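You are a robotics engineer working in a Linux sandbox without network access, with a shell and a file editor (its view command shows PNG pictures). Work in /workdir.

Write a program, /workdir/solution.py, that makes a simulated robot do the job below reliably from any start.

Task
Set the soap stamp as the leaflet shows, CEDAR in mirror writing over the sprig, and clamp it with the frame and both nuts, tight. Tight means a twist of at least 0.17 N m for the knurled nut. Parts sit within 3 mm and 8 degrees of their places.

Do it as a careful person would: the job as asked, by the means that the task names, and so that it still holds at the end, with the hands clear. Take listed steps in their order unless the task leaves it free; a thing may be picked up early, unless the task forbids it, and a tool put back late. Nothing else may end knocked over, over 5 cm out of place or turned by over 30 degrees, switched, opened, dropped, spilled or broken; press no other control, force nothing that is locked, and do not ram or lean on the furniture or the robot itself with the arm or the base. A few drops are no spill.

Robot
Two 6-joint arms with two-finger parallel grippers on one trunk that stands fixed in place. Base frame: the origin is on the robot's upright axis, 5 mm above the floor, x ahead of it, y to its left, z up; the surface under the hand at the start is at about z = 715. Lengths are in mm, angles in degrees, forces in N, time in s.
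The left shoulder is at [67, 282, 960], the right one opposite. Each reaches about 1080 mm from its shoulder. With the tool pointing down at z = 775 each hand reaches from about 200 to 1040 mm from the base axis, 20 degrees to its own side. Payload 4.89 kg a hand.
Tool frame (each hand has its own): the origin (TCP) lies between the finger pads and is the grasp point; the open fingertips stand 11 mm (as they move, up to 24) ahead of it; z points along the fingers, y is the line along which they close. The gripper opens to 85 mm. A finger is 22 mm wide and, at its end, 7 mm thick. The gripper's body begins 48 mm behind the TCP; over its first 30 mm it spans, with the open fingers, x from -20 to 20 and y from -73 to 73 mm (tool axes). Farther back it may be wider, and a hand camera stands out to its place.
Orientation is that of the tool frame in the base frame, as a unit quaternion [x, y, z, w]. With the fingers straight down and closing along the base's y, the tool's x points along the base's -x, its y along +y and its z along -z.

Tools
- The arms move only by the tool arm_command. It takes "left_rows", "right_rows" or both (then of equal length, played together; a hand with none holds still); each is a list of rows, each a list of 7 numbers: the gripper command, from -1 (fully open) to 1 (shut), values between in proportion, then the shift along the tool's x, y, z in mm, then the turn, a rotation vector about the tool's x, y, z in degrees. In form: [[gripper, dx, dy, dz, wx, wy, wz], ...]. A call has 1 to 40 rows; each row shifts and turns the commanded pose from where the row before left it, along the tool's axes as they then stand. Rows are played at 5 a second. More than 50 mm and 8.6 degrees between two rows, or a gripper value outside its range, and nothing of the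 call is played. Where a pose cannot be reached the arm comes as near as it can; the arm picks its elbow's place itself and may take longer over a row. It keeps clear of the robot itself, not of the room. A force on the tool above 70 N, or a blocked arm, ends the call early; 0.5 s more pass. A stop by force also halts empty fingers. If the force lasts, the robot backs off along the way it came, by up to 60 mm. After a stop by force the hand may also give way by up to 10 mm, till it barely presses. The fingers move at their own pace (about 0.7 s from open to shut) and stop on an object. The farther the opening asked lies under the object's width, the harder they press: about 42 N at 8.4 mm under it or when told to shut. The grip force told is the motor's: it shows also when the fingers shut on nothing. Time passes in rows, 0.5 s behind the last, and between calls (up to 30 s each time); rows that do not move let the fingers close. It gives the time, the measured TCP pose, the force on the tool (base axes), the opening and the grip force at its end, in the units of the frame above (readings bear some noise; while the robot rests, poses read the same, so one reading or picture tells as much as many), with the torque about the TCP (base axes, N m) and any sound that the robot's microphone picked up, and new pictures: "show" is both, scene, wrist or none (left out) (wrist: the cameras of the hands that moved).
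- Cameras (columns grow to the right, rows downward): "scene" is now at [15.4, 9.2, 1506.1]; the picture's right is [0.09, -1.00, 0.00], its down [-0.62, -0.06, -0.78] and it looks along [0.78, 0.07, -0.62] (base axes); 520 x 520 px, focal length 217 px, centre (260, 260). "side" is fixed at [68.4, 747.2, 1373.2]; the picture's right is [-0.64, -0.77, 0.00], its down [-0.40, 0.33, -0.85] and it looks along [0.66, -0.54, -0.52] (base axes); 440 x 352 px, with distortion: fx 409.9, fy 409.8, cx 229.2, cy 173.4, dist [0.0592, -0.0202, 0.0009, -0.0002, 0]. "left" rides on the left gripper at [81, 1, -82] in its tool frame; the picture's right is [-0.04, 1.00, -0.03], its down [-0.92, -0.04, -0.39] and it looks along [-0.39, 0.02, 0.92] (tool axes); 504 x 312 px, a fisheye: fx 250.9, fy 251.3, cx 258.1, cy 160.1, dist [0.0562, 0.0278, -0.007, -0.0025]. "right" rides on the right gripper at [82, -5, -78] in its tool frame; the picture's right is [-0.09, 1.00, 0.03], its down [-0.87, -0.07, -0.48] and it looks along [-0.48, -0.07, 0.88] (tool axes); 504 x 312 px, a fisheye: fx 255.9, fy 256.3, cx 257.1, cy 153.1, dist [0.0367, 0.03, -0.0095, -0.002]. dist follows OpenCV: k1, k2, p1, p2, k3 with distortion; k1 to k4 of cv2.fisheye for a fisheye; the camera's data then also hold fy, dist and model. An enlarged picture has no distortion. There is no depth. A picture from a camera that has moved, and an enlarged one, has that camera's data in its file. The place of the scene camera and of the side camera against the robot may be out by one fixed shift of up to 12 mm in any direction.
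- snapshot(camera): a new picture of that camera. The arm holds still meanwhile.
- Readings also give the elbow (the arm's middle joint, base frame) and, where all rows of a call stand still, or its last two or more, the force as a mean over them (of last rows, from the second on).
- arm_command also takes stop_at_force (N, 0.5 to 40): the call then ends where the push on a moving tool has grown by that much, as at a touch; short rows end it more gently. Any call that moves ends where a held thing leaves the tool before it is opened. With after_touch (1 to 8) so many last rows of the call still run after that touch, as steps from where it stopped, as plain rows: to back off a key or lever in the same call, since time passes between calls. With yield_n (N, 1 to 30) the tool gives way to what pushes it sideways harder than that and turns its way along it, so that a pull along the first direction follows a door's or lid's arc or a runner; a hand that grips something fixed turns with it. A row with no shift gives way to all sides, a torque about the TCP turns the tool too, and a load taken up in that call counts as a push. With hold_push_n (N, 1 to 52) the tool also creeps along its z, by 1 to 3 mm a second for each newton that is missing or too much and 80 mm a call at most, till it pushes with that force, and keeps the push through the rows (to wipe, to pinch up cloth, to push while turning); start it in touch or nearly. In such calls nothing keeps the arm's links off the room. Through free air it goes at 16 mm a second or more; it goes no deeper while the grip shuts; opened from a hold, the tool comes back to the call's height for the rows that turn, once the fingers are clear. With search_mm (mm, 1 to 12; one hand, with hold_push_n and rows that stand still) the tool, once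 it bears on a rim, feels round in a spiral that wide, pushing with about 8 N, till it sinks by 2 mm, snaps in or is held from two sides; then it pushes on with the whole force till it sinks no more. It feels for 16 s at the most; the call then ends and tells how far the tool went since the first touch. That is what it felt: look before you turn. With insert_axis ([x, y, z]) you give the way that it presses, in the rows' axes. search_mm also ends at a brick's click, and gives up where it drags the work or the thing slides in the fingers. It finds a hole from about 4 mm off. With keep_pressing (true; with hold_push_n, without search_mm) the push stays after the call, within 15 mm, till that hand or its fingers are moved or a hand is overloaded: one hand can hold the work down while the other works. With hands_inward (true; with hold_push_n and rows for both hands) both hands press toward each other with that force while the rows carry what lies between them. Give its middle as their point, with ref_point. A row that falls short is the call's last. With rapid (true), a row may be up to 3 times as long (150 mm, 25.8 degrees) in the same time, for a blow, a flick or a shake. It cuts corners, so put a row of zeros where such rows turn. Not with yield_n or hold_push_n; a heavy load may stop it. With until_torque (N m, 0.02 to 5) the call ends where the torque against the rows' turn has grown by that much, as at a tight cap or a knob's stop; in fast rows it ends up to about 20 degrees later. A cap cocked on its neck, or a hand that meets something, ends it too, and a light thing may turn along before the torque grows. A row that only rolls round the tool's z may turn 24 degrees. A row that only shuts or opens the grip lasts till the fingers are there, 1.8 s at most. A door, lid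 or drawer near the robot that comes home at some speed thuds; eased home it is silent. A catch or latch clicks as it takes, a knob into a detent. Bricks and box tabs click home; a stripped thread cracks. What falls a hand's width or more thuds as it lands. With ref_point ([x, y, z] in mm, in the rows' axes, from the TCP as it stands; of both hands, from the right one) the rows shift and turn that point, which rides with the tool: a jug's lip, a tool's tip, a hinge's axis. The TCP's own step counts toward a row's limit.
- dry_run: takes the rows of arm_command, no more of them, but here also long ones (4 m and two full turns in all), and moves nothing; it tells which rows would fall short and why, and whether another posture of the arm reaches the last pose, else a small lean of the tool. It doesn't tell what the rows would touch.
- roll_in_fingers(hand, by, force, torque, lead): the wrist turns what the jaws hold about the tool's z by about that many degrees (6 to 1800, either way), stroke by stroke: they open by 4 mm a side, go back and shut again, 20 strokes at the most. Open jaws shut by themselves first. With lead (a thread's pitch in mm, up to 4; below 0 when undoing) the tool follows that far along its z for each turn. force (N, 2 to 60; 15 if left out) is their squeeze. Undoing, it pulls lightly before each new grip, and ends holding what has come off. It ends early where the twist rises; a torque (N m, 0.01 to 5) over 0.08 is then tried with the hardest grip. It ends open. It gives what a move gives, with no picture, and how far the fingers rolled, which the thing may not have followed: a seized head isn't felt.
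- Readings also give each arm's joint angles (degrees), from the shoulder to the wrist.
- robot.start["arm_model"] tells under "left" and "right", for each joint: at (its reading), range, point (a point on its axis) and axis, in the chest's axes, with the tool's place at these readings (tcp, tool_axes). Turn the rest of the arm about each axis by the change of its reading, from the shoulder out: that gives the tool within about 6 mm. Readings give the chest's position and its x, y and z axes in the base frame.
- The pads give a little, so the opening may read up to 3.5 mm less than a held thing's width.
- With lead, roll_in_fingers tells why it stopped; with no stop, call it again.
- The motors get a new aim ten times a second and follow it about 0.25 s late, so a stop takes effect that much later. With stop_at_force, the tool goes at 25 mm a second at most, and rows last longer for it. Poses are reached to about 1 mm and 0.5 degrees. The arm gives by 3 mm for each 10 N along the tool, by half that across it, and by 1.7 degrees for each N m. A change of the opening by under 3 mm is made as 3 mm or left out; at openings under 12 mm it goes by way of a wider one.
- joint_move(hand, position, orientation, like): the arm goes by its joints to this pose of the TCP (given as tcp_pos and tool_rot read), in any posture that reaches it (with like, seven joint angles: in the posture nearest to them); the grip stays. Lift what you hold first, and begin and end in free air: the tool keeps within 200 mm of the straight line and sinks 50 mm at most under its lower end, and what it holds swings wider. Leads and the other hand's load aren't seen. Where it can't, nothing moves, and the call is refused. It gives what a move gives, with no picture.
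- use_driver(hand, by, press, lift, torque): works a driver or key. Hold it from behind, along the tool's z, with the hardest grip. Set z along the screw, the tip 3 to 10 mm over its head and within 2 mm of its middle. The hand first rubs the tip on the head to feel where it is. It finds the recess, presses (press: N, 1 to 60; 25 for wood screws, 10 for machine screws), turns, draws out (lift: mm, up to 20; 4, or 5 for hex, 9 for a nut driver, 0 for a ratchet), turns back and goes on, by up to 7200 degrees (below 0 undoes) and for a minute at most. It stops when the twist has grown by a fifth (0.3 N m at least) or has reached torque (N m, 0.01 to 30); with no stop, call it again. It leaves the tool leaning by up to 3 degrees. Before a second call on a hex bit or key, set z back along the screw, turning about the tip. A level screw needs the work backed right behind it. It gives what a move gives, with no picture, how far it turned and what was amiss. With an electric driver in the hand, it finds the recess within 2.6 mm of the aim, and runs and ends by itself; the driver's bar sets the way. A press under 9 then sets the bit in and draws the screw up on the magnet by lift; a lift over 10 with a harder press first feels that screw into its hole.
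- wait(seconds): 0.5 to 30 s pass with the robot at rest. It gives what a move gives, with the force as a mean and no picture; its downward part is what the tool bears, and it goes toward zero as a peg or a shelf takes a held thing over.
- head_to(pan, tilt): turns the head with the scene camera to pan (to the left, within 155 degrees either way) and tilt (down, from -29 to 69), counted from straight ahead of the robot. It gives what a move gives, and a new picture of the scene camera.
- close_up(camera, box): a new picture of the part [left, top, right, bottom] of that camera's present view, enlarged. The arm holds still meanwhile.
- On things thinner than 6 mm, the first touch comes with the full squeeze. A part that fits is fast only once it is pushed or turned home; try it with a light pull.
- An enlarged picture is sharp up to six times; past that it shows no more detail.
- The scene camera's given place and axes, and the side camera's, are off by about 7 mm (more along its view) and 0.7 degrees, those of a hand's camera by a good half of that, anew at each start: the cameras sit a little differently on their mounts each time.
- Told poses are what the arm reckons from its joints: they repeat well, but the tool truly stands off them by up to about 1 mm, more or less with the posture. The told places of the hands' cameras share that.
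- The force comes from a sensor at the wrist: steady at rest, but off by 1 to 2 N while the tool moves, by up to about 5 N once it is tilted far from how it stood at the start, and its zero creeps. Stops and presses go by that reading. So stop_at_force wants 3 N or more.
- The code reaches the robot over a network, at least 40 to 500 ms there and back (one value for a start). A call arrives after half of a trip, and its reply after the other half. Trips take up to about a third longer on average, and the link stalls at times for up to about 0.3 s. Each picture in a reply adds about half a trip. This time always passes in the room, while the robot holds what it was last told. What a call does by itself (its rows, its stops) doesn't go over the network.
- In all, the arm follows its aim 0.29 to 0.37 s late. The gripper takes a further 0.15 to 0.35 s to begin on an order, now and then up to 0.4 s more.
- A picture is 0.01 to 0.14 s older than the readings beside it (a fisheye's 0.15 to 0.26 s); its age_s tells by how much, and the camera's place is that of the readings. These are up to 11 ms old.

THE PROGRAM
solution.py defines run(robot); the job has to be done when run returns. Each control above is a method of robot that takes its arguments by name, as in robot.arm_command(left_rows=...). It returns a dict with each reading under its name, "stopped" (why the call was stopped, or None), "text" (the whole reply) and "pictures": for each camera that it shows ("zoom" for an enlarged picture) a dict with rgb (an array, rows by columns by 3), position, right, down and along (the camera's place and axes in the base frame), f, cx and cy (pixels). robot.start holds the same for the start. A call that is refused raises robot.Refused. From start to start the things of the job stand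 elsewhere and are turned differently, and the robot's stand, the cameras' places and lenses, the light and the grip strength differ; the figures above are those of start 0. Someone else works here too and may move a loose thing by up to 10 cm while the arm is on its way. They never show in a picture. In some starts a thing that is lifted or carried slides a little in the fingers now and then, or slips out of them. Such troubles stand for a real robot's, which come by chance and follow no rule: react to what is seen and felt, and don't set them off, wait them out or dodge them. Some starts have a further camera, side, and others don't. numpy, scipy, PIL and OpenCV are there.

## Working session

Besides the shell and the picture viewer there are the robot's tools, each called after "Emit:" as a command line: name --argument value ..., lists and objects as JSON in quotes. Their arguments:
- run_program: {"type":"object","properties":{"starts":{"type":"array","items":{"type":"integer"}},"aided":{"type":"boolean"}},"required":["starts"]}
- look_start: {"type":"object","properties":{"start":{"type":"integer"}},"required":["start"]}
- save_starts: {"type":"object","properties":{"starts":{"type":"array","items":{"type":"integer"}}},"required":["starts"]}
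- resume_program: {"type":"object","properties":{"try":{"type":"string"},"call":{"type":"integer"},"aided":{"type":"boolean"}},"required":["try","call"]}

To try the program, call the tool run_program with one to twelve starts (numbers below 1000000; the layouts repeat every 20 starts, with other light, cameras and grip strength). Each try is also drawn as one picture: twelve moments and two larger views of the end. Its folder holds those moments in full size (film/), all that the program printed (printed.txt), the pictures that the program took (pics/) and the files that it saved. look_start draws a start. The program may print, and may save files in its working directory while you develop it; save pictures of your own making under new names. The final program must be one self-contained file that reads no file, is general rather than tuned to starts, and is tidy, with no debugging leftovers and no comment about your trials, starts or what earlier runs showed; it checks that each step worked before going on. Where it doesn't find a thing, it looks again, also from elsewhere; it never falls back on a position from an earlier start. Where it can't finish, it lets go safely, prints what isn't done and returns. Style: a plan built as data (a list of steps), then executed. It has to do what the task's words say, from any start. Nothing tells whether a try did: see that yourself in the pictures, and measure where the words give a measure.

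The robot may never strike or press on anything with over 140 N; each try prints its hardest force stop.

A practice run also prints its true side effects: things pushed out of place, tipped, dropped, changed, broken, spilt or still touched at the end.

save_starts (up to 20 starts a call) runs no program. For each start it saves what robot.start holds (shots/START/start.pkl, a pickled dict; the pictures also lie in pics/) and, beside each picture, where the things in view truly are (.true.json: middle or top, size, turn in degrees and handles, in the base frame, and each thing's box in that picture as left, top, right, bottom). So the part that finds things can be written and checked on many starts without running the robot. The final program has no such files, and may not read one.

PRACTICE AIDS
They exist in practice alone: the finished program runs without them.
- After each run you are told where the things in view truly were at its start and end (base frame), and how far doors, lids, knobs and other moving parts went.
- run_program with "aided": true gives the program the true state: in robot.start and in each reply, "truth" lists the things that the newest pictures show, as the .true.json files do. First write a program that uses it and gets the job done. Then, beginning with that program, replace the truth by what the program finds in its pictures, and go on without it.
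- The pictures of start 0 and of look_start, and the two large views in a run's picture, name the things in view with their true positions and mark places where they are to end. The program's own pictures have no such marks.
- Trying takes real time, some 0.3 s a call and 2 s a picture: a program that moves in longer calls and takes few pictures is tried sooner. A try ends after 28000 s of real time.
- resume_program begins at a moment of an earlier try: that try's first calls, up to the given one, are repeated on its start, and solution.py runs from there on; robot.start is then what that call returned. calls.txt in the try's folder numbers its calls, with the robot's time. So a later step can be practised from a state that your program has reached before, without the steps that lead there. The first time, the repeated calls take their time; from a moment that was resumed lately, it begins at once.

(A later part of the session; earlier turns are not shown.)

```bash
        return [self.look(self.nearest_arm(spot), spot, 170, 0, 12, 330) for spot in spots]

    def in_reach(self, spot):
        return 330 < length((self.nearest_arm(spot).base - spot)[:2]) < 1100

    def find_frame(self, views):
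        middles = apply(self.table, grid([0, -40, 26], (560, 240, 0), 80))
        hits = sorted((hit for view in views
                       for hit in scan(self.shapes["frame"], view, around(self.table, 88, 4), middles, 44, 2.5)),
                      key=lambda item: -item[0])
        for _, at in hits[:4]:
            if self.in_reach(at[:3, 3]) and self.inspect(at[:3, 3], ["frame"]):
                return

    def find_brass(self, views):
        maps = [Glints(view, self.table) for view in views]
        known, misses = [thing.points for thing in (self.leaflet, *self.parts) if thing.name != "frame"], 0
        while (kinds := [kind for kind in self.missing() if kind != "frame"]) and misses < 7:
            for glints, points in itertools.product(maps, known):
                glints.strike(points)
            _, ray = max((glints.strongest() for glints in maps), key=lambda item: item[0])
            ground = box(2000, 2000, (-100, 0)).moved(self.table) + self.board.solid + self.holder.solid
            spot = ray[np.argmax(ground.distance(ray) < 14)]
            part = self.in_reach(spot) and self.inspect(spot, kinds)
            known = [part.points if part else grid(spot, (10, 10, 10), 10)]
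            misses += not part

    def take_stock(self, by_hand):
        """Looks for all parts whose place is not known."""
        if self.missing():
            views = self.overviews(by_hand)
            if "frame" in self.missing():
                self.find_frame(views)
            self.find_brass(views)

    def anchor(self, view, cover):
        """Shifts a view's camera so that the holder appears where it is known to be."""
        at, share = fit(self.holder.shape, self.holder.at, [view], 2.5, (3, 3, 0.3, 0.05, 0.05, 1), cover)
        if share < 0.5:
            raise Mishap("the holder is not seen where it was")
        view.camera = self.holder.at @ inverse(at) @ view.camera

    def sits(self, part, seat):
        """Whether a part is in the seat, which is a pose in the holder's frame."""
        off = min((difference(goal, part.at) for goal in equivalents(part.shape, self.holder.at @ seat)),
                  key=lambda six: length(six[3:]))
        return length(off[:3]) < 2.6 and length(off[3:5] if part.shape.kind == "nut" else off[3:]) < 6

    def check_stamp(self, arm):
        """Looks at the stamp from two sides. A part that is not seen in its seat is forgotten."""
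        views = [self.look(arm, self.holder.place + 10 * UP, 98, bearing, 28, 215) for bearing in (-45, 45)]
        for view in views:
            self.anchor(view, solid_of(self.seated()))
        wrong = []
        for part in self.seated():
            cover = solid_of(thing for thing in (self.holder, *self.seated()) if thing is not part)
            part.at, share = fit(part.shape, part.at, views, 1.0, (1, 1, 1, 0.5, 0.5, 1), cover)
            legible = part.name not in SIGNS or sign_match(part.name, part.at, self.scale, views) > 0.45
            if share < 0.5 or not legible or not self.sits(part, part.seat):
                wrong.append(part)
        self.parts = [part for part in self.parts if part not in wrong]
        if wrong:
            raise Mishap("not seen in its seat: " + ", ".join(part.name for part in wrong))
E
cat > src/g_grasp.py <<'E'


# ---------------------------------------------------------------- choosing a grip

LEANS = (0, 2, 5, 10, 16, 24, 32, 40, 50, 58, 66, 78, 90, 102, 114, 124, 135, 146, 160, 180)
FULL_HOLD = {"letter": 170, "sprig": 170, "nut": 38, "frame": 140}      # square mm under a pad
RELEASE = 8.0


@dataclass(eq=False)
class Grip:
    """The tool's pose in a part's frame, the width held and how good a hold that is."""
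    tool: np.ndarray
    width: float
    merit: float


@dataclass
class Move:
    arm: Arm
    grip: Grip
    opening: float
    goal: np.ndarray


def equivalents(shape, at):
    """The poses in which a part looks as it does in this one."""
    step = {"nut": 20, "frame": 180}.get(shape.kind, 360)
    sides = (turn(), turn(x=180)) if step < 360 else (turn(),)
    return [at @ turn(z=angle) @ side for angle in range(0, 360, step) for side in sides]


@cache
def grips(shape, faces, lean):
    """The grips on a pair of faces with the fingers leaning so far about the line along which they close."""
    angle, width, half, bottom, top = faces
    pads = turn(z=angle) @ shift(z=(bottom + top) / 2) @ turn(y=lean) @ DOWN
    face = apply(inverse(turn(y=lean) @ DOWN), grid(0, (half - 0.25, 0, (top - bottom) / 2 - 0.25), 0.5))
    hand = hand_spheres(width + 0.6)
    hand = np.vstack([hand + [x, 0, 2, 0] for x in (-2, 2)])
    sides = {"nut": [0], "frame": range(-60, 61, 10)}.get(shape.kind, range(-10, 11, 2))
    found = []
    for side, depth in itertools.product(sides, np.arange(-6, 14, 1.5 if top - bottom > 15 else 0.75)):
        area = 0.25 * np.sum((np.abs(face[:, 0] - side) < 11) & (face[:, 2] < depth) & (face[:, 2] > depth - 36))
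        hold, tool = min(area / FULL_HOLD[shape.kind], 1), pads @ shift(side, 0, depth - fingertip(width))
        if hold > 0.33 and shape.solid.moved(inverse(tool)).clearance(hand) > 0:
            found.append(Grip(tool, width, 1.2 * hold - 0.02 * abs(side)))
    return found


def backed(tool, distance):
    """The tool drawn back upward, square to the line along which the fingers close."""
    return shift(*distance * unit(UP - tool[:3, 1] * tool[2, 1])) @ tool


def room(arm, tool, gaps, solid):
    """The least clearance of the hand at the tool pose with each gap, and on its way there with the last."""
    least = np.inf
    for distance, gap in [(0, gap) for gap in gaps] + [(12, gaps[-1]), (30, gaps[-1])]:
        least = min(least, solid.clearance(arm.spheres(backed(tool, distance), gap)))
        if least < 0:
            break
    return least


def tightness(clearance):
    return 0.6 / min(clearance, 6) - 0.1 if clearance > 0.5 else np.inf


def ways_to_move(arm, part, goals, leans):
    """All (merit, arm, grip, goal) by which the arm reaches the part and a goal, obstacles aside."""
    for (angle, *sizes), flip, lean in itertools.product(part.shape.faces, (0, 180), {*leans, *np.negative(leans)}):
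        axes = turn(z=angle + flip) @ turn(y=lean) @ DOWN
        if tilt(part.at @ axes) < 114:
            continue
        held = grips(part.shape, (angle + flip, *sizes), lean)
        rough = axes @ shift(z=-25)
        ends = sorted((goal for goal in goals if tilt(goal @ axes) > 114),
                      key=lambda goal: arm.strain(goal @ rough))[:4]
        for grip in held if ends else ():
            merit = grip.merit - arm.strain(part.at @ grip.tool)
            for goal in ends if np.isfinite(merit) else ():
                yield merit - arm.strain(goal @ grip.tool), arm, grip, goal


def choose_move(bench, part, goals, leans=LEANS):
    """The best way to take a part and put it at one of the goals, or None."""
    solid = bench.obstacles(without=part)
    here, there = solid.near(part.place, 260), solid.near(goals[0][:3, 3], 260)

    @cache
    def approach(arm, grip):
        tool = part.at @ grip.tool
        return max((min(spare, room(arm, tool, (grip.width, grip.width + 2 * spare), here)), grip.width + 2 * spare)
                   for spare in (2.5, 4, 7))

    best, score = None, -np.inf
    ways = [way for arm in bench.arms for way in ways_to_move(arm, part, goals, leans)]
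    for merit, arm, grip, goal in sorted(ways, key=lambda way: -way[0]):
        if merit <= score:
            break
        clearance, opening = approach(arm, grip)
        merit -= tightness(clearance)
        if merit > score:
            merit -= tightness(room(arm, goal @ grip.tool, (grip.width, grip.width + RELEASE), there))
        if merit > score:
            best, score = Move(arm, grip, opening, goal), merit
    return best
E
cat > src/h_job.py <<'E'


# ---------------------------------------------------------------- handling

def take(bench, part, move):
    """Grips a part, after a last look that it still lies there, and lifts it."""
    arm, grip = move.arm, move.grip
    bench.travel(arm, arm.within_reach(backed(part.at @ grip.tool, 40)))
    view = arm.close_up(part.points, 10)
    cover = arm.fingers() + solid_of(bench.things(without=part)).near(part.place, 100)
    part.at, share = fit(part.shape, part.at, [view], 2, (1, 1, 0.03, 0.03, 0.03, 0.5), cover)
    if share < 0.58:
        raise Mishap(f"the {part.shape.kind} is no longer where it was")
    tool = part.at @ grip.tool
    arm.set_fingers(move.opening)
    for distance, stride in ((22, 4), (5, 3), (0, 1.3)):
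        if arm.follow([backed(tool, distance)], stride, stop_at_force=6):
            break
    if length(difference(arm.tool, tool)[:3]) > 3:
        raise Mishap(f"the fingers did not get round the {part.shape.kind}")
    arm.set_fingers(grip.width - 10)
    if not -4.5 < arm.gap - grip.width < 2:
        raise Mishap(f"the fingers did not shut squarely on the {part.shape.kind}")
    bench.parts.remove(part)
    arm.load = Thing(part.shape, shift(*difference(arm.tool, tool)[:3] * [1, 0, 1]) @ inverse(grip.tool), part.name)
    arm.follow([arm.within_reach(backed(arm.tool, 25))], stride=5, pause=0)
    check_hold(move)


def check_hold(move):
    if move.arm.gap < move.grip.width - 5:
        move.arm.load = None
        raise Mishap("the part slipped out of the fingers")


def let_go(bench, arm):
    """Opens the fingers a little and draws the hand back. Gives the part that it held, if any."""
    part = arm.load and Thing(arm.load.shape, arm.tool @ arm.load.at, arm.load.name)
    arm.load = None
    arm.set_fingers(arm.gap + RELEASE + 1)
    arm.follow([arm.within_reach(backed(arm.tool, 30))], stride=6, pause=0)
    return part


def sight_load(bench, arm, by_holder):
    """Measures how the part lies in the fingers; over the stamp, against the holder in the same picture."""
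    load = arm.load
    at = arm.tool @ load.at
    points = apply(arm.tool, load.points)
    view = arm.close_up(np.vstack([points, bench.holder.points]) if by_holder else points, 8 if by_holder else 25)
    if by_holder:
        bench.anchor(view, arm.fingers() + load.solid.moved(arm.tool) + solid_of(bench.seated()))
    options = dict(cover=arm.fingers(), axes=arm.tool)
    seen, share = fit(load.shape, at, [view], 1.5, (0.3, 1, 0.3, 0.03, 0.5, 0.2), **options)
    slid, better = locate([load.shape], [view], [pose((arm.tool @ turn(y=angle) @ load.at)[:3, :3]) for angle in range(-30, 31, 2)],
                          apply(pose(arm.tool[:3, :3], at[:3, 3]), grid(0, (10, 1, 10), 0.5)), 1.2,
                          spreads=(3, 1, 3, 0.03, 5, 0.2), **options)
    if better > share + 0.04:
        seen, share = slid.at, better
    if share < 0.55:
        raise Mishap(f"the {load.shape.kind} is not seen in the fingers")
    load.at = inverse(arm.tool) @ seen


def free_spots(bench, without=None):
    """Places on the board in front of the holder, the emptiest first."""
    spots = apply(bench.board.at, np.array([[x, -85, BOARD] for x in range(-140, 141, 20)]) * bench.scale)
    loose = solid_of(part for part in bench.parts if part is not without and part.seat is None)
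    return spots[np.argsort(length(spots - bench.holder.place) / 20 - np.minimum(loose.distance(spots), 100))]


def resting(shape, spot, attitudes):
    """The poses in which a shape rests on a spot in these attitudes."""
    return [shift(*spot - UP * apply(attitude, shape.points)[:, 2].min()) @ attitude for attitude in attitudes]


def restage(bench, part):
    """Puts a part down where both hands get at it well, upright if that can be done in one go."""
    kind, spot = part.shape.kind, free_spots(bench, part)[0]
    if kind == "frame":
        stages = [equivalents(part.shape, pose(bench.board.at[:3, :3]))]
    elif kind == "nut":
        stages = [equivalents(part.shape, turn()), turns([(turn(y=90), 360), (turn(y=-90), 360)], 20)]
    else:
        lying = [turn(y=90), turn(y=-90), turn(x=98), turn(x=-98)]
        stages = [turns([(tip, 360) for tip in tips], 20) for tips in ([turn()], lying, [turn(x=180)])]
    moves = (choose_move(bench, part, resting(part.shape, spot, attitudes)) for attitudes in stages)
    move = next(filter(None, moves), None)
    if not move:
        raise Mishap(f"no grip gets at the {kind}")
    arm = move.arm
    take(bench, part, move)
    bench.travel(arm, shift(z=25) @ move.goal @ inverse(arm.load.at))
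    sight_load(bench, arm, by_holder=False)
    tool = move.goal @ inverse(arm.load.at)
    arm.follow([shift(z=20) @ tool, shift(z=5) @ tool], stride=4, stop_at_force=8)
    arm.follow([shift(z=-3) @ tool], stride=0.8, stop_at_force=4)
    let_go(bench, arm)
    if not bench.inspect(move.goal[:3, 3], [kind]):
        raise Mishap(f"the {kind} did not stay where it was put down")


def find(bench, name):
    """A loose part of this name, or else a block that may turn out to be it once it stands up."""
    kind = name if name in bench.shapes else "letter"
    for by_hand in (False, True):
        bench.take_stock(by_hand)
        likely = [part for part in bench.parts
                  if part.seat is None and part.shape.kind == kind and part.name in (name, None)]
        if likely:
            return min(likely, key=lambda part: (part.name is None, length(part.place - bench.holder.place)))
    raise Mishap(f"the {name} is not found")


def fetch(bench, name, goal, leans=LEANS):
    """Takes the named part in a grip that serves for the goal, regripping by way of the board if need be."""
    for _ in range(8):
        part = find(bench, name)
        move = part.name and choose_move(bench, part, equivalents(part.shape, goal), leans)
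        if move:
            take(bench, part, move)
            return move
        restage(bench, part)
    raise Mishap(f"no grip serves to set the {name}")


def lower_in(bench, move, hover, gates, offset=0.0, short=0.0):
    """Lowers the held part to its goal, steering anew over each gate: a height at which it enters something.

    It stays offset along the holder's x and ends short of the goal's height by so much.
    """
    arm, along = move.arm, bench.holder.at[:3, 0]

    def tool(height, aside=(0, 0)):
        return shift(*offset * along + [*aside, height]) @ move.goal @ inverse(arm.load.at)

    bench.travel(arm, arm.within_reach(tool(hover)))
    for aside in ((0, 0), (0, 0), (0.9, 0), (-0.9, 0), (0, 0.9), (0, -0.9)):
        check_hold(move)
        sight_load(bench, arm, by_holder=True)
        if room(arm, tool(0), (move.grip.width,), bench.obstacles()) < -0.5 or arm.posture(tool(0))[1] < 0:
            raise Mishap("the part has slid too far in the fingers")
        for height, stride in [(gates[0] + 7, 4), *((gate + rise, 1.5) for gate in gates for rise in (4, 1.5)), (short, 1.2)]:
            if arm.follow([tool(height, aside)], stride, stop_at_force=9):
                break
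        check_hold(move)
        if arm.tool[2, 3] - tool(0)[2, 3] < max(short, 0) + 2:
            return
        arm.follow([shift(z=tool(hover)[2, 3] - arm.tool[2, 3]) @ arm.tool], stride=5, pause=3)
    raise Mishap("the part does not go into its seat")


def note_seated(bench, arm, seat):
    part = let_go(bench, arm)
    part.seat = seat
    bench.parts.append(part)
    bench.check_stamp(arm)


def set_letter(bench, name, seat):
    """Lowers a letter into the row with a gap, then slides it up to its left neighbour."""
    move = fetch(bench, name, bench.holder.at @ seat, LEANS[:7])
    arm, along = move.arm, bench.holder.at[:3, 0]
    gap = min(3.0, (27.2 * bench.scale - seat[0, 3]) / 2)
    lower_in(bench, move, 42, (30, 8), offset=gap, short=2.5)
    if gap > 2:
        arm.follow([shift(*-(gap + 2) * along) @ arm.tool], stride=0.5, stop_at_force=5)
    arm.follow([shift(z=-5) @ arm.tool], stride=0.8, stop_at_force=6)
    note_seated(bench, arm, seat)


def set_sprig(bench, name, seat):
    move = fetch(bench, name, bench.holder.at @ seat, LEANS[:7])
    lower_in(bench, move, 42, (8,), short=-1.5)
    note_seated(bench, move.arm, seat)


def lay_frame(bench, name, seat):
    move = fetch(bench, name, bench.holder.at @ seat, LEANS[:6])
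    lower_in(bench, move, 36, (22,), short=-1.5)
    note_seated(bench, move.arm, seat)


def screw_nut(bench, name, seat):
    rise = (STUD_TOP - POCKET) * bench.scale
    move = fetch(bench, name, bench.holder.at @ seat, LEANS[:2])
    arm = move.arm
    lower_in(bench, move, rise + 12, (rise,), short=rise - 4)
    print("on stud", arm.tool[2, 3] - (move.goal @ inverse(arm.load.at))[2, 3], rise, arm.force)
    for _ in range(4):
        reply = arm.read(arm.robot.roll_in_fingers(hand=arm.side, by=1800, force=20, torque=TWIST, lead=1.0))
        print(reply["text"], arm.tool[2, 3] - (move.goal @ inverse(arm.load.at))[2, 3])
        if arm.tool[2, 3] - (move.goal @ inverse(arm.load.at))[2, 3] < 1:
            break
    note_seated(bench, arm, seat)


# ---------------------------------------------------------------- the plan

@dataclass
class Step:
    """What is done to which part; the place is its middle in the holder's frame, at nominal size."""
    title: str
    action: object
    name: str
    place: tuple


PLAN = [
    *(Step(f"set the letter {letter}", set_letter, letter, (-27.0 + 13 * number, 13.3, 8))
      for number, letter in enumerate(reversed("CEDAR"))),
    Step("set the sprig", set_sprig, "sprig", (0, -15.3, 8)),
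    Step("lay the frame on", lay_frame, "frame", (0, 0, 4)),
    Step("screw the left nut tight", screw_nut, "nut", (-STUD, 0, 13.5)),
    Step("screw the right nut tight", screw_nut, "nut", (STUD, 0, 13.5)),
]


def recover(bench):
    """Frees both hands gently and forgets the loose parts, so that they are looked for afresh."""
    for arm in bench.arms:
        if arm.load and arm.gap > arm.opening + 2:
            arm.follow([arm.within_reach(shift(z=40) @ arm.tool)], stride=6)
            points = apply(arm.tool, arm.load.points)
            lowest = np.r_[points.mean(0)[:2], points[:, 2].min()]
            bench.travel(arm, shift(*free_spots(bench)[0] + 25 * UP - lowest) @ arm.tool)
            arm.follow([shift(z=-35) @ arm.tool], stride=1.5, stop_at_force=4)
        if arm.load or arm.opening < FULL_OPENING:
            let_go(bench, arm)
    bench.parts = bench.seated()


def run(robot):
    bench = Bench(robot)
    bench.measure()
    for step in PLAN:
        seat = shift(*np.multiply(step.place, bench.scale))
        for _ in range(3):
            try:
                step.action(bench, step.name, seat)
                print("done:", step.title)
                break
            except Mishap as mishap:
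                print(f"{step.title}: {mishap}")
                recover(bench)
        else:
            break
    bench.park(*bench.arms)
E
python - <<'E'
s=open('/workdir/src/e_arm.py').read()
s=s.replace('''    def camera_at(''','''    def open_wide(self):
        if self.opening < FULL_OPENING:
            self.set_fingers(FULL_OPENING)

    def camera_at(''')
open('/workdir/src/e_arm.py','w').write(s)
s=open('/workdir/src/a2_const.py').read()
s=s.replace("FACE, RELIEF =","SCALES = (0.9, 0.93, 0.96, 0.99, 1.02, 1.05)\nFACE, RELIEF =")
open('/workdir/src/a2_const.py','w').write(s)
E
cat > dev/trace.py <<'E'


# ======== development tracing (not part of the final program)
import pickle, sys, time, traceback
np.set_printoptions(suppress=True, precision=2, linewidth=200)
_LOG = open('trace.txt', 'w'); _PICS = []; _EV = []; _T0 = time.time(); _N = [0]; _B = []
def log(*a):
    print('%4d %4.0f' % (_N[0], time.time() - _T0), *a, file=_LOG, flush=True)
def _six(at):
    if _B and _B[0].holder is not None: return difference(_B[0].holder.at, at)
    return difference(np.eye(4), at)
_vi = View.__init__
def _vinit(self, picture, error):
    _vi(self, picture, error); self.n = len(_PICS)
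    _PICS.append(dict(picture, rgb=cv2.imencode('.png', picture['rgb'])[1], error=error, call=_N[0]))
View.__init__ = _vinit
def _event(who, shape, at, views, share, cover=NOTHING, start=None):
    _EV.append(dict(who=who, kind=shape.kind, edges=shape.edges, solid=(shape.solid.poses, shape.solid.halves), at=at, start=start, share=share,
                    views=[(v.n, v.camera.copy()) for v in views], cover=(cover.poses, cover.halves)))
    return 'ev%d' % (len(_EV) - 1)
_fit = fit
def fit(shape, at, views, reach, spreads=(10, 10, 10, 20, 20, 20), cover=NOTHING, axes=np.eye(4)):
    out = _fit(shape, at, views, reach, spreads, cover, axes)
    who = sys._getframe(1).f_code.co_name
    if who not in ('locate', '<listcomp>', '<genexpr>'):
        log('  fit', who, shape.kind, '%.2f' % out[1], 'moved', difference(at, out[0]), 'at', _six(out[0])[:3], _event(who, shape, out[0], views, out[1], cover, at))
    return out
_locate = locate
def locate(shapes, views, *a, **k):
    t, share = _locate(shapes, views, *a, **k)
    who = sys._getframe(1).f_code.co_name
    log('  locate', who, t.shape.kind, '%.2f' % share, _six(t.at), _event(who, t.shape, t.at, views, share, k.get('cover', NOTHING)))
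    return t, share
def _wrap(owner, name, after=None, before=None):
    get = (lambda: globals()[name]) if owner is None else (lambda: getattr(owner, name))
    try: f = get()
    except (KeyError, AttributeError): return
    def g(*a, **k):
        if before: log(name, before(*a, **k))
        t = time.time(); out = f(*a, **k)
        if after: log(' ', name, '->', after(out, *a), '(%.0fs)' % (time.time() - t))
        return out
    if owner is None: globals()[name] = g
    else: setattr(owner, name, g)
_wrap(Bench, '__init__', lambda o, b, *a: _B.append(b))
_wrap(None, 'calibrate', lambda o, *a: (difference(np.eye(4), o[0]), o[1][:3, 3], round(heading(o[1][:3, 0]), 2), round(o[2], 4)))
_wrap(Bench, 'feel_holder', lambda o, *a: o)
_wrap(Bench, 'inspect', lambda o, *a: o and (o.shape.kind, o.name, round(tilt(o.at))), lambda b, spot, kinds: (_six(shift(*spot))[:3], kinds))
_wrap(Bench, 'overviews', None, lambda b, h: h)
_wrap(None, 'choose_move', lambda m, b, p, *a: m and (p.name, m.arm.side, 'grip', difference(DOWN, m.grip.tool), 'merit %.2f open +%.0f' % (m.grip.merit, m.opening - m.grip.width),
      'pick', m.arm.posture(p.at @ m.grip.tool)[0].round(), round(m.arm.posture(p.at @ m.grip.tool)[1]), 'put', m.arm.posture(m.goal @ m.grip.tool)[0].round(), round(m.arm.posture(m.goal @ m.grip.tool)[1])))
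for _n in ('take', 'restage', 'lower_in', 'let_go', 'recover'): _wrap(None, _n, None, lambda *a, **k: '')
_sm = sign_match
def sign_match(name, *a):
    out = _sm(name, *a)
    if sys._getframe(1).f_code.co_name not in ('<genexpr>', 'read_sign'): log('    sign', name, '%.2f' % out)
    return out
_follow = Arm.follow
def _f(self, path, *a, **k):
    out = _follow(self, path, *a, **k)
    who = sys._getframe(1).f_code.co_name
    err = _six(self.tool)[:3] - _six(path[-1])[:3] if len(path) else np.zeros(3)
    if who != 'travel' or out or length(err) > 2.5:
        log('    move', who, self.side[0], 'at', _six(self.tool @ (self.load.at if self.load else np.eye(4)))[:3], 'err', err, 'F', self.force, 'gap %.1f' % self.gap, (out or '')[:70])
    return out
Arm.follow = _f
class _Robot:
    def __init__(self, r): self._r = r
    def __getattr__(self, n):
        f = getattr(self._r, n)
        if n in ('start', 'Refused'): return f
        def g(**k):
            _N[0] += 1
            out = f(**k)
            if n == 'roll_in_fingers': log('    roll', k, out['stopped'], out['text'][:330].replace('\n', ' | '))
            for line in out['text'].splitlines():
                if 'sound' in line.lower() or 'heard' in line.lower(): log('    SOUND', line[:150])
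            return out
        return g
_print = print
def print(*a, **k):
    _print(*a, **k)
    if 'file' not in k: log('PRINT', *a)
_run = run
def run(robot):
    try: _run(_Robot(robot))
    except Exception: print(traceback.format_exc()[-900:])
    finally:
        pickle.dump(dict(pics=_PICS, events=_EV), open('trace.pkl', 'wb'))
        _print('calls', _N[0], 'pictures', len(_PICS), 'cpu %.0f' % time.process_time())
E
cat > build.sh <<'E'
#!/bin/bash
# ./build.sh [extra files]  -> solution.py
cd /workdir
cat src/a_head.py src/a2_const.py $(ls src/[b-z]*.py) "$@" > solution.py && python -m pyflakes solution.py 2>/dev/null; python -c "import solution"
E
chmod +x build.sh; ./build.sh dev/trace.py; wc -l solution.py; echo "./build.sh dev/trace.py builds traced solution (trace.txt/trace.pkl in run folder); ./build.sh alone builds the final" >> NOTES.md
```

```text
1491 solution.py
```

Emit:
run_program --starts '[0,5]'

```text
start 0: the program ran to its end; ended at 5156 s after 1479 calls; force stops 0; side effects: none; picture: runs/010_start0/film.png
truly, at the start (base frame, mm): letter block middle [739.0, 313.0, 743.0], turned -144.0 degrees; letter block middle [631.0, 196.0, 743.0], turned -161.0 degrees; letter block middle [734.0, 468.0, 743.0], turned -46.0 degrees; letter block middle [623.0, 418.0, 743.0], turned 136.0 degrees; letter block middle [779.0, 285.0, 743.0], turned -27.0 degrees; sprig block middle [596.0, -144.0, 743.0], turned -85.0 degrees; clamp frame middle [753.0, -158.0, 743.0], turned 85.0 degrees; knurled nut middle [678.0, -178.0, 732.0], turned 179.0 degrees; knurled nut middle [662.0, -370.0, 721.0], turned 157.0 degrees; type holder middle [678.0, 82.0, 746.0], turned -86.0 degrees; type board middle [678.0, 82.0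, 727.0], turned -86.0 degrees; stamp leaflet middle [894.0, 453.0, 848.0], turned -86.0 degrees; cedar block middle [869.0, 199.0, 725.0], turned 113.0 degrees
truly, at the end (base frame, mm): letter block middle [692.0, 56.0, 755.0], turned -87.0 degrees; letter block middle [691.0, 71.0, 755.0], turned -86.0 degrees; letter block middle [691.0, 84.0, 755.0], turned -86.0 degrees; letter block middle [690.0, 96.0, 755.0], turned -86.0 degrees; letter block middle [689.0, 109.0, 755.0], turned -86.0 degrees; sprig block middle [662.0, 81.0, 755.0], turned -86.0 degrees; clamp frame middle [677.0, 83.0, 752.0], turned 94.0 degrees; knurled nut middle [673.0, 153.0, 761.0], turned -133.0 degrees; knurled nut middle [595.0, 77.0, 733.0], turned -144.0 degrees
truly, parts that move: brown carton back wall turns from 90 (shut) to 0 (open) degrees: 178 at the start, 178 to 178 on the way, 178 at the end; brown carton back bottom flap turns from 90 (shut) to 0 (open) degrees: 0 at the start, 0 to 0 on the way, 0 at the end
 1376.2]
right_tcp_pos: [673.1, 153.1, 787.7]
right_tool_rot: [0.85, 0.527, 0.002, 0.006]
right_wrist_force: [0.0, -0.2, -0.2]
right_mean force: [0.0, -0.3, -0.31]
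right_moment: [0.03, 0.02, 0.02]
right_finger_gap: 35.8
right_finger_force: 0.1
right_joint angles: [34.1, 59.3, 0.0, 52.9, 112.3, 90.7, 150.5]
right_elbow: [359.0, -209.1, 1176.8]
chest position: [-0.0, 0.0, 960.0]
chest axes: [[1.0, 0.0, 0.0], [0.0, 1.0, 0.0], [0.0, 0.0, 1.0]]
head pan, tilt: [-0.6, 44.0]
fingers rolled: 1030.0
strokes: 7 4.420765250908403
time_s: 1139.4
left_tcp_pos: [397.5, 599.1, 948.9]
left_tool_rot: [-0.344, 0.939, 0.0, 0.001]
left_wrist_force: [0.5, 0.3, 0.2]
left_mean force: [0.74, -0.38, 0.02]
left_moment: [-0.02, 0.09, 0.0]
left_finger_gap: 85.1
left_finger_force: 0.0
left_joint angles: [-48.5, -12.0, 0.0, 130.1, 118.2, 89.9, -8.4]
left_elbow: [7.1, 348.9, 1376.2]
right_tcp_pos: [673.3, 153.1, 785.2]
right_tool_rot: [0.85, 0.527, 0.0, 0.004]
right_wrist_force: [-0.1, -0.5, -0.2]
right_mean force: [0.22, -0.39, -0.47]
right_moment: [0.06, 0.02, 0.02]
right_finger_gap: 34.9
right_finger_force: 0.0
right_joint angles: [34.0, 59.5, 0.0, 52.7, 112.1, 90.5, 150.4]
right_elbow: [360.1, -209.1, 1175.9]
chest position: [-0.0, 0.0, 960.0]
chest axes: [[1.0, 0.0, 0.0], [0.0, 1.0, 0.0], [0.0, 0.0, 1.0]]
head pan, tilt: [-0.6, 44.0]
fingers rolled: 900.0
strokes: 6 1.9207652509084028
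time_s: 1186.9
left_tcp_pos: [397.5, 599.2, 948.9]
left_tool_rot: [-0.344, 0.939, 0.0, 0.001]
left_wrist_force: [0.7, -0.4, 0.1]
left_mean force: [0.79, -0.42, 0.05]
left_moment: [0.08, 0.12, 0.0]
left_finger_gap: 85.1
left_finger_force: 0.0
left_joint angles: [-48.5, -12.0, 0.0, 130.1, 118.2, 89.9, -8.4]
left_elbow: [7.1, 348.9, 1376.2]
right_tcp_pos: [673.2, 152.6, 783.4]
right_tool_rot: [0.54, 0.842, -0.001, -0.003]
right_wrist_force: [-0.1, -0.4, -0.5]
right_mean force: [-0.05, -0.51, -0.38]
right_moment: [0.03, 0.02, 0.01]
right_finger_gap: 34.9
right_finger_force: 0.1
right_joint angles: [33.8, 59.6, 0.0, 52.7, 112.1, 89.8, 99.1]
right_elbow: [361.0, -209.9, 1175.0]
chest position: [-0.0, 0.0, 960.0]
chest axes: [[1.0, 0.0, 0.0], [0.0, 1.0, 0.0], [0.0, 0.0, 1.0]]
head pan, tilt: [-0.6, 44.0]
fingers rolled: 491.0
strokes: 5
stopped: the twist at the wrist rose to the torque asked for 0.12076525090833456
screw the left nut tight: not seen in its seat: D
screw the left nut tight: no grip serves to set the nut
screw the left nut tight: no grip serves to set the nut
calls 1479 pictures 574 cpu 1153

start 5: the program ran to its end; ended at 2023 s after 657 calls; force stops 0; side effects: none; picture: runs/010_start5/film.png
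truly, at the start (base frame, mm): letter block middle [860.0, 296.0, 740.0], turned 119.0 degrees; letter block middle [689.0, 88.0, 740.0], turned -75.0 degrees; letter block middle [866.0, 241.0, 740.0], turned 165.0 degrees; letter block middle [766.0, 321.0, 740.0], turned -92.0 degrees; letter block middle [870.0, 131.0, 740.0], turned -63.0 degrees; sprig block middle [638.0, -351.0, 740.0], turned -129.0 degrees; clamp frame middle [775.0, -276.0, 740.0], turned -96.0 degrees; knurled nut middle [606.0, -395.0, 730.0], turned -41.0 degrees; knurled nut middle [592.0, -316.0, 719.0], turned 83.0 degrees; type holder middle [752.0, -35.0, 743.0], turned -96.0 degrees; type board middle [752.0, -35.0, 725.0], turned -96.0 degrees
truly, at the end (base frame, mm): letter block middle [762.0, -60.0, 752.0], turned -96.0 degrees; letter block middle [763.0, -47.0, 752.0], turned -96.0 degrees; letter block middle [764.0, -35.0, 752.0], turned -96.0 degrees; letter block middle [765.0, -23.0, 752.0], turned -96.0 degrees; letter block middle [767.0, -11.0, 752.0], turned -96.0 degrees; sprig block middle [638.0, -351.0, 740.0], turned -129.0 degrees; clamp frame middle [775.0, -275.0, 740.0], turned -96.0 degrees; knurled nut middle [606.0, -394.0, 730.0], turned -41.0 degrees; knurled nut middle [592.0, -316.0, 719.0], turned 83.0 degrees
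truly, parts that move: brown carton left bottom flap turns from 90 (shut) to 0 (open) degrees: 0 at the start, 0 to 0 on the way, 0 at the end; brown carton back wall turns from 90 (shut) to 0 (open) degrees: 178 at the start, 178 to 178 on the way, 178 at the end
done: set the letter R
done: set the letter A
set the letter D: not seen in its seat: D
set the letter D: not seen in its seat: D
done: set the letter D
done: set the letter E
set the letter C: not seen in its seat: C
set the letter C: the C is not found
set the letter C: the C is not found
calls 657 pictures 264 cpu 430
```

```bash
cd /workdir && cut -c1-190 runs/010_start5/trace.txt | tr -s ' ' | sed -n '1,200p' | grep -v -E "sight_holder|set_fingers|^ ?[0-9]+ [0-9]+ inspect \(|inspect ->" | head -120
```

```text
 0 0 __init__ -> None (0s)
 5 31 locate find_holder holder 0.85 [765.65 -42.83 745.1 -1. -0.48 -95.93] ev0
 7 48 fit lay_out leaflet 0.74 moved [ 0.64 0.74 0. -0.04 0. 0.49] at [-376.58 147.17 -25.39] ev1
 17 84 calibrate -> (array([ 0.14, 0.75, 1.78, -0.21, -0.24, -0.2 ]), array([752.22, -34.78, 746.79]), np.float64(-95.48), np.float64(0.9473)) (0s)
 20 99 move feel_holder l at [-55.81 -14.85 24.55] err [-0.11 -0.23 13.17] F [-0.2 0.7 2.2] gap 0.0 stopped in row 23 (left hand): the force on the tool changed by as muc
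 20 99 feel_holder -> 744.9373254088912 (15s)
 20 99 calibrate -> (array([ 0.21, -0.29, 3.35, -0.25, -0.31, -0.03]), array([752.2 , -34.92, 744.94]), np.float64(-95.67), np.float64(0.9475)) (0s)
 31 151 calibrate -> (array([-0.53, 2.29, 1.43, -0.29, -0. , -0.1 ]), array([752.24, -34.07, 745.01]), np.float64(-95.75), np.float64(0.9486)) (0s)
 34 168 move feel_holder r at [47.94 -0.27 24.76] err [-0.54 -0.15 15.85] F [-0.4 -0.3 0.8] gap 0.0 stopped in row 21 (right hand): the force on the tool changed by as mu
 34 168 feel_holder -> 745.8148018534705 (17s)
 34 168 calibrate -> (array([-0.66, 2.55, 0.76, -0.31, 0.03, -0.21]), array([752.23, -34.06, 745.81]), np.float64(-95.64), np.float64(0.9485)) (0s)
 35 176 move travel r at [ 597.67 -295.85 202.22] err [ 0.21 -1.08 -2.4 ] F [0.1 0. 0.2] gap 0.0 
 38 178 locate correct_head holder 0.85 [ 7.2 13.5 0.02 0.07 -0.01 0.53] ev12
 40 196 fit lay_out leaflet 0.83 moved [-1.03 -0.36 0. 0.3 0. -0.25] at [-374.15 150.4 -30.62] ev13
 40 196 overviews False
 51 271 locate inspect frame 0.81 [236.92 46.99 -4.38 0.02 -1.21 179.96] ev14
 59 299 locate inspect letter 0.85 [-355.64 -21.2 -3.81 -0.02 0.34 -175.84] ev15
 65 319 locate inspect letter 0.84 [-176.69 101.59 -3.81 0.19 0.27 -146.98] ev16
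 66 327 move travel l at [-593.72 -415.65 204.22] err [ 2.97 -2.62 -0.4 ] F [-0.2 0. -0.3] gap 85.1 
 72 345 locate inspect sprig 0.86 [326.1 -82.18 -3.88 0.49 -0.28 147.16] ev17
 79 369 locate inspect letter 0.83 [-116.03 -74.39 -3.98 0.23 0.34 -159.84] ev18
 85 388 locate inspect letter 0.77 [-285.53 86.1 -4.21 0.23 0.38 -99.19] ev19
 91 406 locate inspect letter 0.82 [-340.36 74.99 -3.68 0.03 0.65 -145.64] ev20
 98 428 locate inspect nut 0.95 [ 295.36 -130.97 -25.22 -0.44 0.12 85.58] ev21
 104 445 locate inspect nut 0.91 [ 372.25 -109.76 -13.87 -1. 0.44 75.81] ev22
 104 447 choose_move -> ('R', 'left', 'grip', array([ -0., -0., -24., -0., 0., -90.]), 'merit 1.20 open +14', 'pick', array([-11., -0., -0., 38.]), 65, 'put', array([-22., -0., 
 104 447 take 
 107 459 fit take letter 0.95 moved [-0.21 0.43 -0. 0. -0. 0.08] at [-177.1 101.84 -3.81] ev23
 109 464 move take l at [-176.96 102.55 42.32] err [0.15 0.71 0.14] F [-0.5 -0.4 0.9] gap 26.3 
 110 466 move take l at [-176.85 101.45 25.12] err [ 0.25 -0.39 -0.06] F [ 0.9 -0.5 0.6] gap 26.3 
 111 467 move take l at [-176.71 102.07 20.72] err [0.39 0.23 0.54] F [0.2 0.5 0.6] gap 26.3 
 113 474 move take l at [-176.98 102.08 20.79] err [-0.3 -0.03 -0.4 ] F [0.6 0.3 0.2] gap 12.3 
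 113 474 lower_in 
 115 480 fit anchor holder 0.80 moved [ 0.51 0.24 -0.27 -0.01 0. 0.14] at [ 0.51 0.24 -0.27] ev24
 115 480 fit sight_load letter 0.82 moved [-0.71 -0.03 -0.06 0.14 -0. -0. ] at [-23.3 12.38 49.63] ev25
 115 481 locate sight_load letter 0.82 [-23.31 14.03 47.02 -0.67 0.09 0.14] ev26
 116 484 move lower_in l at [-22.26 12.44 44.81] err [ 0.39 -0.32 0.22] F [ 0.7 0.3 -0.6] gap 12.3 
 117 487 move lower_in l at [-23.18 12.5 42.01] err [-0.54 -0.01 0.42] F [ 0.4 -0.2 0.4] gap 12.3 
 118 489 move lower_in l at [-22.58 13.1 38.3 ] err [-0.08 0.44 -0.78] F [0.4 0.6 0.6] gap 12.3 
 119 495 move lower_in l at [-22.37 13.02 20.5 ] err [0.12 0.36 0.92] F [ 0.2 -0.6 0.6] gap 12.3 
 120 498 move lower_in l at [-22.75 12.3 17.11] err [-0.01 -0.36 0.02] F [ 0.6 -0.1 0.6] gap 12.3 
 121 501 move lower_in l at [-22.11 12.75 10. ] err [ 0.33 0.28 -0.08] F [-0.2 -0.6 0.1] gap 12.3 
 122 507 move set_letter l at [-25.7 12.49 9.9 ] err [ 1.31 -0.27 -0.1 ] F [ 0.3 -1.2 0.3] gap 12.3 stopped in row 12 (left hand): the force on the tool changed by as muc
 123 512 move set_letter l at [-25.67 12.75 7.7 ] err [0.08 0.21 2.8 ] F [-1. 0.5 4.5] gap 12.3 
 123 512 let_go 
 125 518 move let_go l at [-25.38 12.85 59.42] err [ 0.15 -0.42 -2.8 ] F [ 0. -0.1 -0.2] gap 21.6 
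 130 529 fit anchor holder 0.87 moved [ 0.68 0.18 -0.52 0. 0.02 -0.15] at [ 0.68 0.18 -0.52] ev27
 130 529 fit anchor holder 0.87 moved [ 0.51 0.18 -0.33 0.01 -0.01 0.13] at [ 0.51 0.18 -0.33] ev28
 130 529 fit check_stamp letter 0.87 moved [ 0.13 -0.44 -0.15 0.21 0.39 0.08] at [-25.55 12.31 7.55] ev29
 130 529 sign R 0.94
 130 529 PRINT done: set the letter R
 130 537 choose_move -> ('A', 'left', 'grip', array([ -8. , 0. , -19.48, 0. , 0. , 0. ]), 'merit 0.89 open +14', 'pick', array([ 2., -0., -0., -94.]), 214, 'put', array([-
 130 537 take 
 132 549 fit take letter 0.93 moved [ 0.48 -0.25 -0. 0. -0. -0.02] at [-355.15 -21.42 -3.82] ev30
 134 553 move take l at [-347.24 -20.74 37.42] err [-0.07 0.1 -0.24] F [0. 0.3 0.8] gap 31.1 
 135 555 move take l at [-347.12 -20.92 20.32] err [ 0.05 -0.09 -0.34] F [ 0.2 -0.4 1.4] gap 31.1 
 136 557 move take l at [-347.25 -20.64 15.82] err [-0.08 0.2 0.16] F [0.7 0.3 0.4] gap 31.1 
 138 564 move take l at [-355.12 -21.57 21.58] err [ 0.04 -0.47 0.4 ] F [ 0.1 0.1 -0.2] gap 17.1 
 138 564 lower_in 
 140 573 fit anchor holder 0.84 moved [ 0.33 -0.31 -0.11 0. 0.02 -0.14] at [ 0.33 -0.31 -0.11] ev31
 140 573 fit sight_load letter 0.87 moved [-0.12 0.35 -0. -0. -0.26 0.01] at [-10.17 11.67 50.28] ev32
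 140 573 locate sight_load letter 0.88 [-11.04 11.62 51.58 0.28 -0.91 -0.04] ev33
 141 576 move lower_in l at [-9.91 13.21 44.57] err [0.23 0.51 0.04] F [0. 0.3 0.6] gap 17.1 
 142 579 move lower_in l at [-10.27 12.08 41.73] err [ 0.03 -0.52 0.14] F [ 0.1 -0.1 0. ] gap 17.1 
 143 581 move lower_in l at [-10.67 13.15 38.73] err [-0.38 0.55 -0.36] F [ 0.3 -0.5 0. ] gap 17.1 
 144 586 move lower_in l at [-10.5 12.3 20.03] err [-0.2 -0.24 0.44] F [ 1. -0.2 -0.2] gap 17.1 
 145 589 move lower_in l at [-10.62 13.49 16.73] err [-0.32 0.96 -0.36] F [-0.1 -0.1 0. ] gap 17.1 
 146 593 move lower_in l at [-10.27 12.22 10.29] err [-0.08 -0.43 0.24] F [ 1. -0.3 0.2] gap 17.1 
 147 598 move set_letter l at [-12.04 12.26 9.84] err [ 3.09 0.01 -0.4 ] F [ 0.1 -0.7 0.2] gap 17.1 stopped in row 10 (left hand): the force on the tool changed by as muc
 148 604 move set_letter l at [-12.14 12.34 7.81] err [0.09 0.11 2.9 ] F [-0.4 -0.2 4.9] gap 17.1 
 148 604 let_go 
 150 609 move let_go l at [-4.18 11.83 54.32] err [ 0.21 -0.04 -2.8 ] F [ 0. 0.2 -0.2] gap 26.0 
 155 620 fit anchor holder 0.86 moved [ 0.38 0.11 -0.6 0. 0.02 -0.14] at [ 0.38 0.11 -0.6 ] ev34
 155 620 fit anchor holder 0.87 moved [ 0.12 0.01 -0.31 0.01 -0.01 0.14] at [ 0.12 0.01 -0.31] ev35
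 155 620 fit check_stamp letter 0.71 moved [ 0.09 -0.18 0.21 -0.06 -0.2 -0.67] at [-25.46 12.13 7.76] ev36
 155 620 sign R 0.93
 155 620 fit check_stamp letter 0.73 moved [-0.91 -0.21 -0.4 0.37 0.01 -0.16] at [-13.06 12.13 7.41] ev37
 155 620 sign A 0.96
 155 620 PRINT done: set the letter A
 155 631 choose_move -> ('D', 'left', 'grip', array([ -8. , -0. , -19.48, -0. , -0. , -180. ]), 'merit 0.90 open +14', 'pick', array([ -3., -0., 0., -12.]), 109, 'put', ar
 155 631 take 
 157 643 fit take letter 0.91 moved [-0.08 0.19 -0. -0. 0. 0.01] at [-285.34 86.15 -4.21] ev38
 159 648 move take l at [-286.89 78.19 37.22] err [-0.28 -0.06 -0.05] F [0.7 0.6 0.6] gap 31.1 
 160 650 move take l at [-286.8 78.3 20.22] err [-0.19 0.05 -0.05] F [-0.1 0.5 0.7] gap 31.1 
 161 652 move take l at [-285.92 78.49 15.72] err [0.69 0.24 0.45] F [0.3 0.3 0.4] gap 31.1 
 163 660 move take l at [-284.57 85.97 20.52] err [ 0.1 -0.11 -0.3 ] F [ 0.9 0.7 -1.3] gap 17.1 
 163 660 lower_in 
 165 669 fit anchor holder 0.83 moved [-0.02 -0.27 0.03 0. -0.01 0.14] at [-0.02 -0.27 0.03] ev39
 165 669 fit sight_load letter 0.72 moved [-0.3 0.4 0.1 0. 0.34 0. ] at [ 1.87 14.14 49.72] ev40
 165 669 locate sight_load letter 0.84 [-2.24 14.12 45.39 -0.29 -2.25 0. ] ev41
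 166 672 move lower_in l at [ 1.62 12.52 44.65] err [-0.48 -0.09 0.09] F [ 0.6 0.5 -0.4] gap 17.1 
 167 675 move lower_in l at [ 2.51 12.71 41.65] err [0.41 0.1 0.09] F [0.4 0.6 0. ] gap 17.1 
 168 677 move lower_in l at [ 1.42 12.53 39.46] err [-0.48 -0.09 0.29] F [ 0.5 0.2 -0.1] gap 17.1 
 169 683 move lower_in l at [ 2.29 12.56 19.16] err [ 0.22 -0.02 -0.41] F [ 0.8 -0.6 0.8] gap 17.1 
 170 685 move lower_in l at [ 2.27 12.76 17.26] err [0.2 0.18 0.19] F [0.2 0.3 0. ] gap 17.1 
 171 689 move lower_in l at [ 2.36 12.46 9.93] err [ 0.23 -0.12 -0.11] F [ 0.1 -0.2 -0.2] gap 17.1 
 172 694 move set_letter l at [-3.29 12. 10.16] err [-0.58 -0.45 0.2 ] F [-0.2 0.5 -0.5] gap 17.1 
 173 698 move set_letter l at [-3.4 12.09 5.86] err [-0.11 0.09 0.7 ] F [1. 0.2 0.1] gap 17.1 
 173 698 let_go 
 175 703 move let_go l at [ 9.95 12.23 59.22] err [ 0.19 0.1 -0.1 ] F [ 0.7 -0.3 -0.3] gap 26.0 
 180 719 fit anchor holder 0.86 moved [ 0.45 0.16 -0.36 0.01 0.02 -0.15] at [ 0.45 0.16 -0.36] ev42
 180 719 fit anchor holder 0.87 moved [ 0.35 0.28 -0.24 0.01 -0.01 0.13] at [ 0.35 0.28 -0.24] ev43
 180 719 fit check_stamp letter 0.71 moved [ 0.05 -0.04 0.15 -0.08 -0.17 -0.4 ] at [-25.41 12.09 7.91] ev44
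 180 719 sign R 0.92
 180 719 fit check_stamp letter 0.70 moved [ 0.22 -0.42 0.55 -0.28 -0.01 0.08] at [-12.85 11.71 7.96] ev45
 180 719 sign A 0.91
 180 719 fit check_stamp letter 0.58 moved [ 0.56 -0.03 1.88 -0.21 0.09 0.09] at [-2.84 12.06 7.74] ev46
 180 719 sign D -0.13
 180 719 PRINT set the letter D: not seen in its seat: D
 180 719 recover 
 180 719 overviews False
 181 725 move travel l at [-595.46 -415.32 205.12] err [ 1.23 -2.29 0.5 ] F [ 0.7 -0.4 -0.3] gap 85.1 
 191 789 locate inspect frame 0.84 [236.89 46.86 -4.17 0.24 -0.57 179.98] ev47
 197 812 locate inspect sprig 0.84 [326.09 -82.16 -4.39 -0.26 0.04 147.17] ev48
 204 836 locate inspect letter 0.78 [-340.23 74.91 -3.8 -0.2 0.77 -145.87] ev49
 210 855 locate inspect letter 0.81 [-115.91 -74.41 -3.85 0.25 0.03 -159.77] ev50
 217 879 locate inspect letter 0.80 [ 0.38 12.43 7.67 -1.08 0.27 -179.83] ev51
 223 897 locate inspect nut 0.94 [ 295.3 -130.82 -25.31 -0.27 0.25 95.65] ev52
 229 914 locate inspect nut 0.92 [ 372.2 -109.62 -13.87 -0.95 0.08 45.76] ev53
 229 926 choose_move -> ('D', 'right', 'grip', array([ -8. , -0. , -19.48, -0. , -0. , -180. ]), 'merit 0.90 open +14', 'pick', array([18., -0., 0., 66.]), 128, 'put', array
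```

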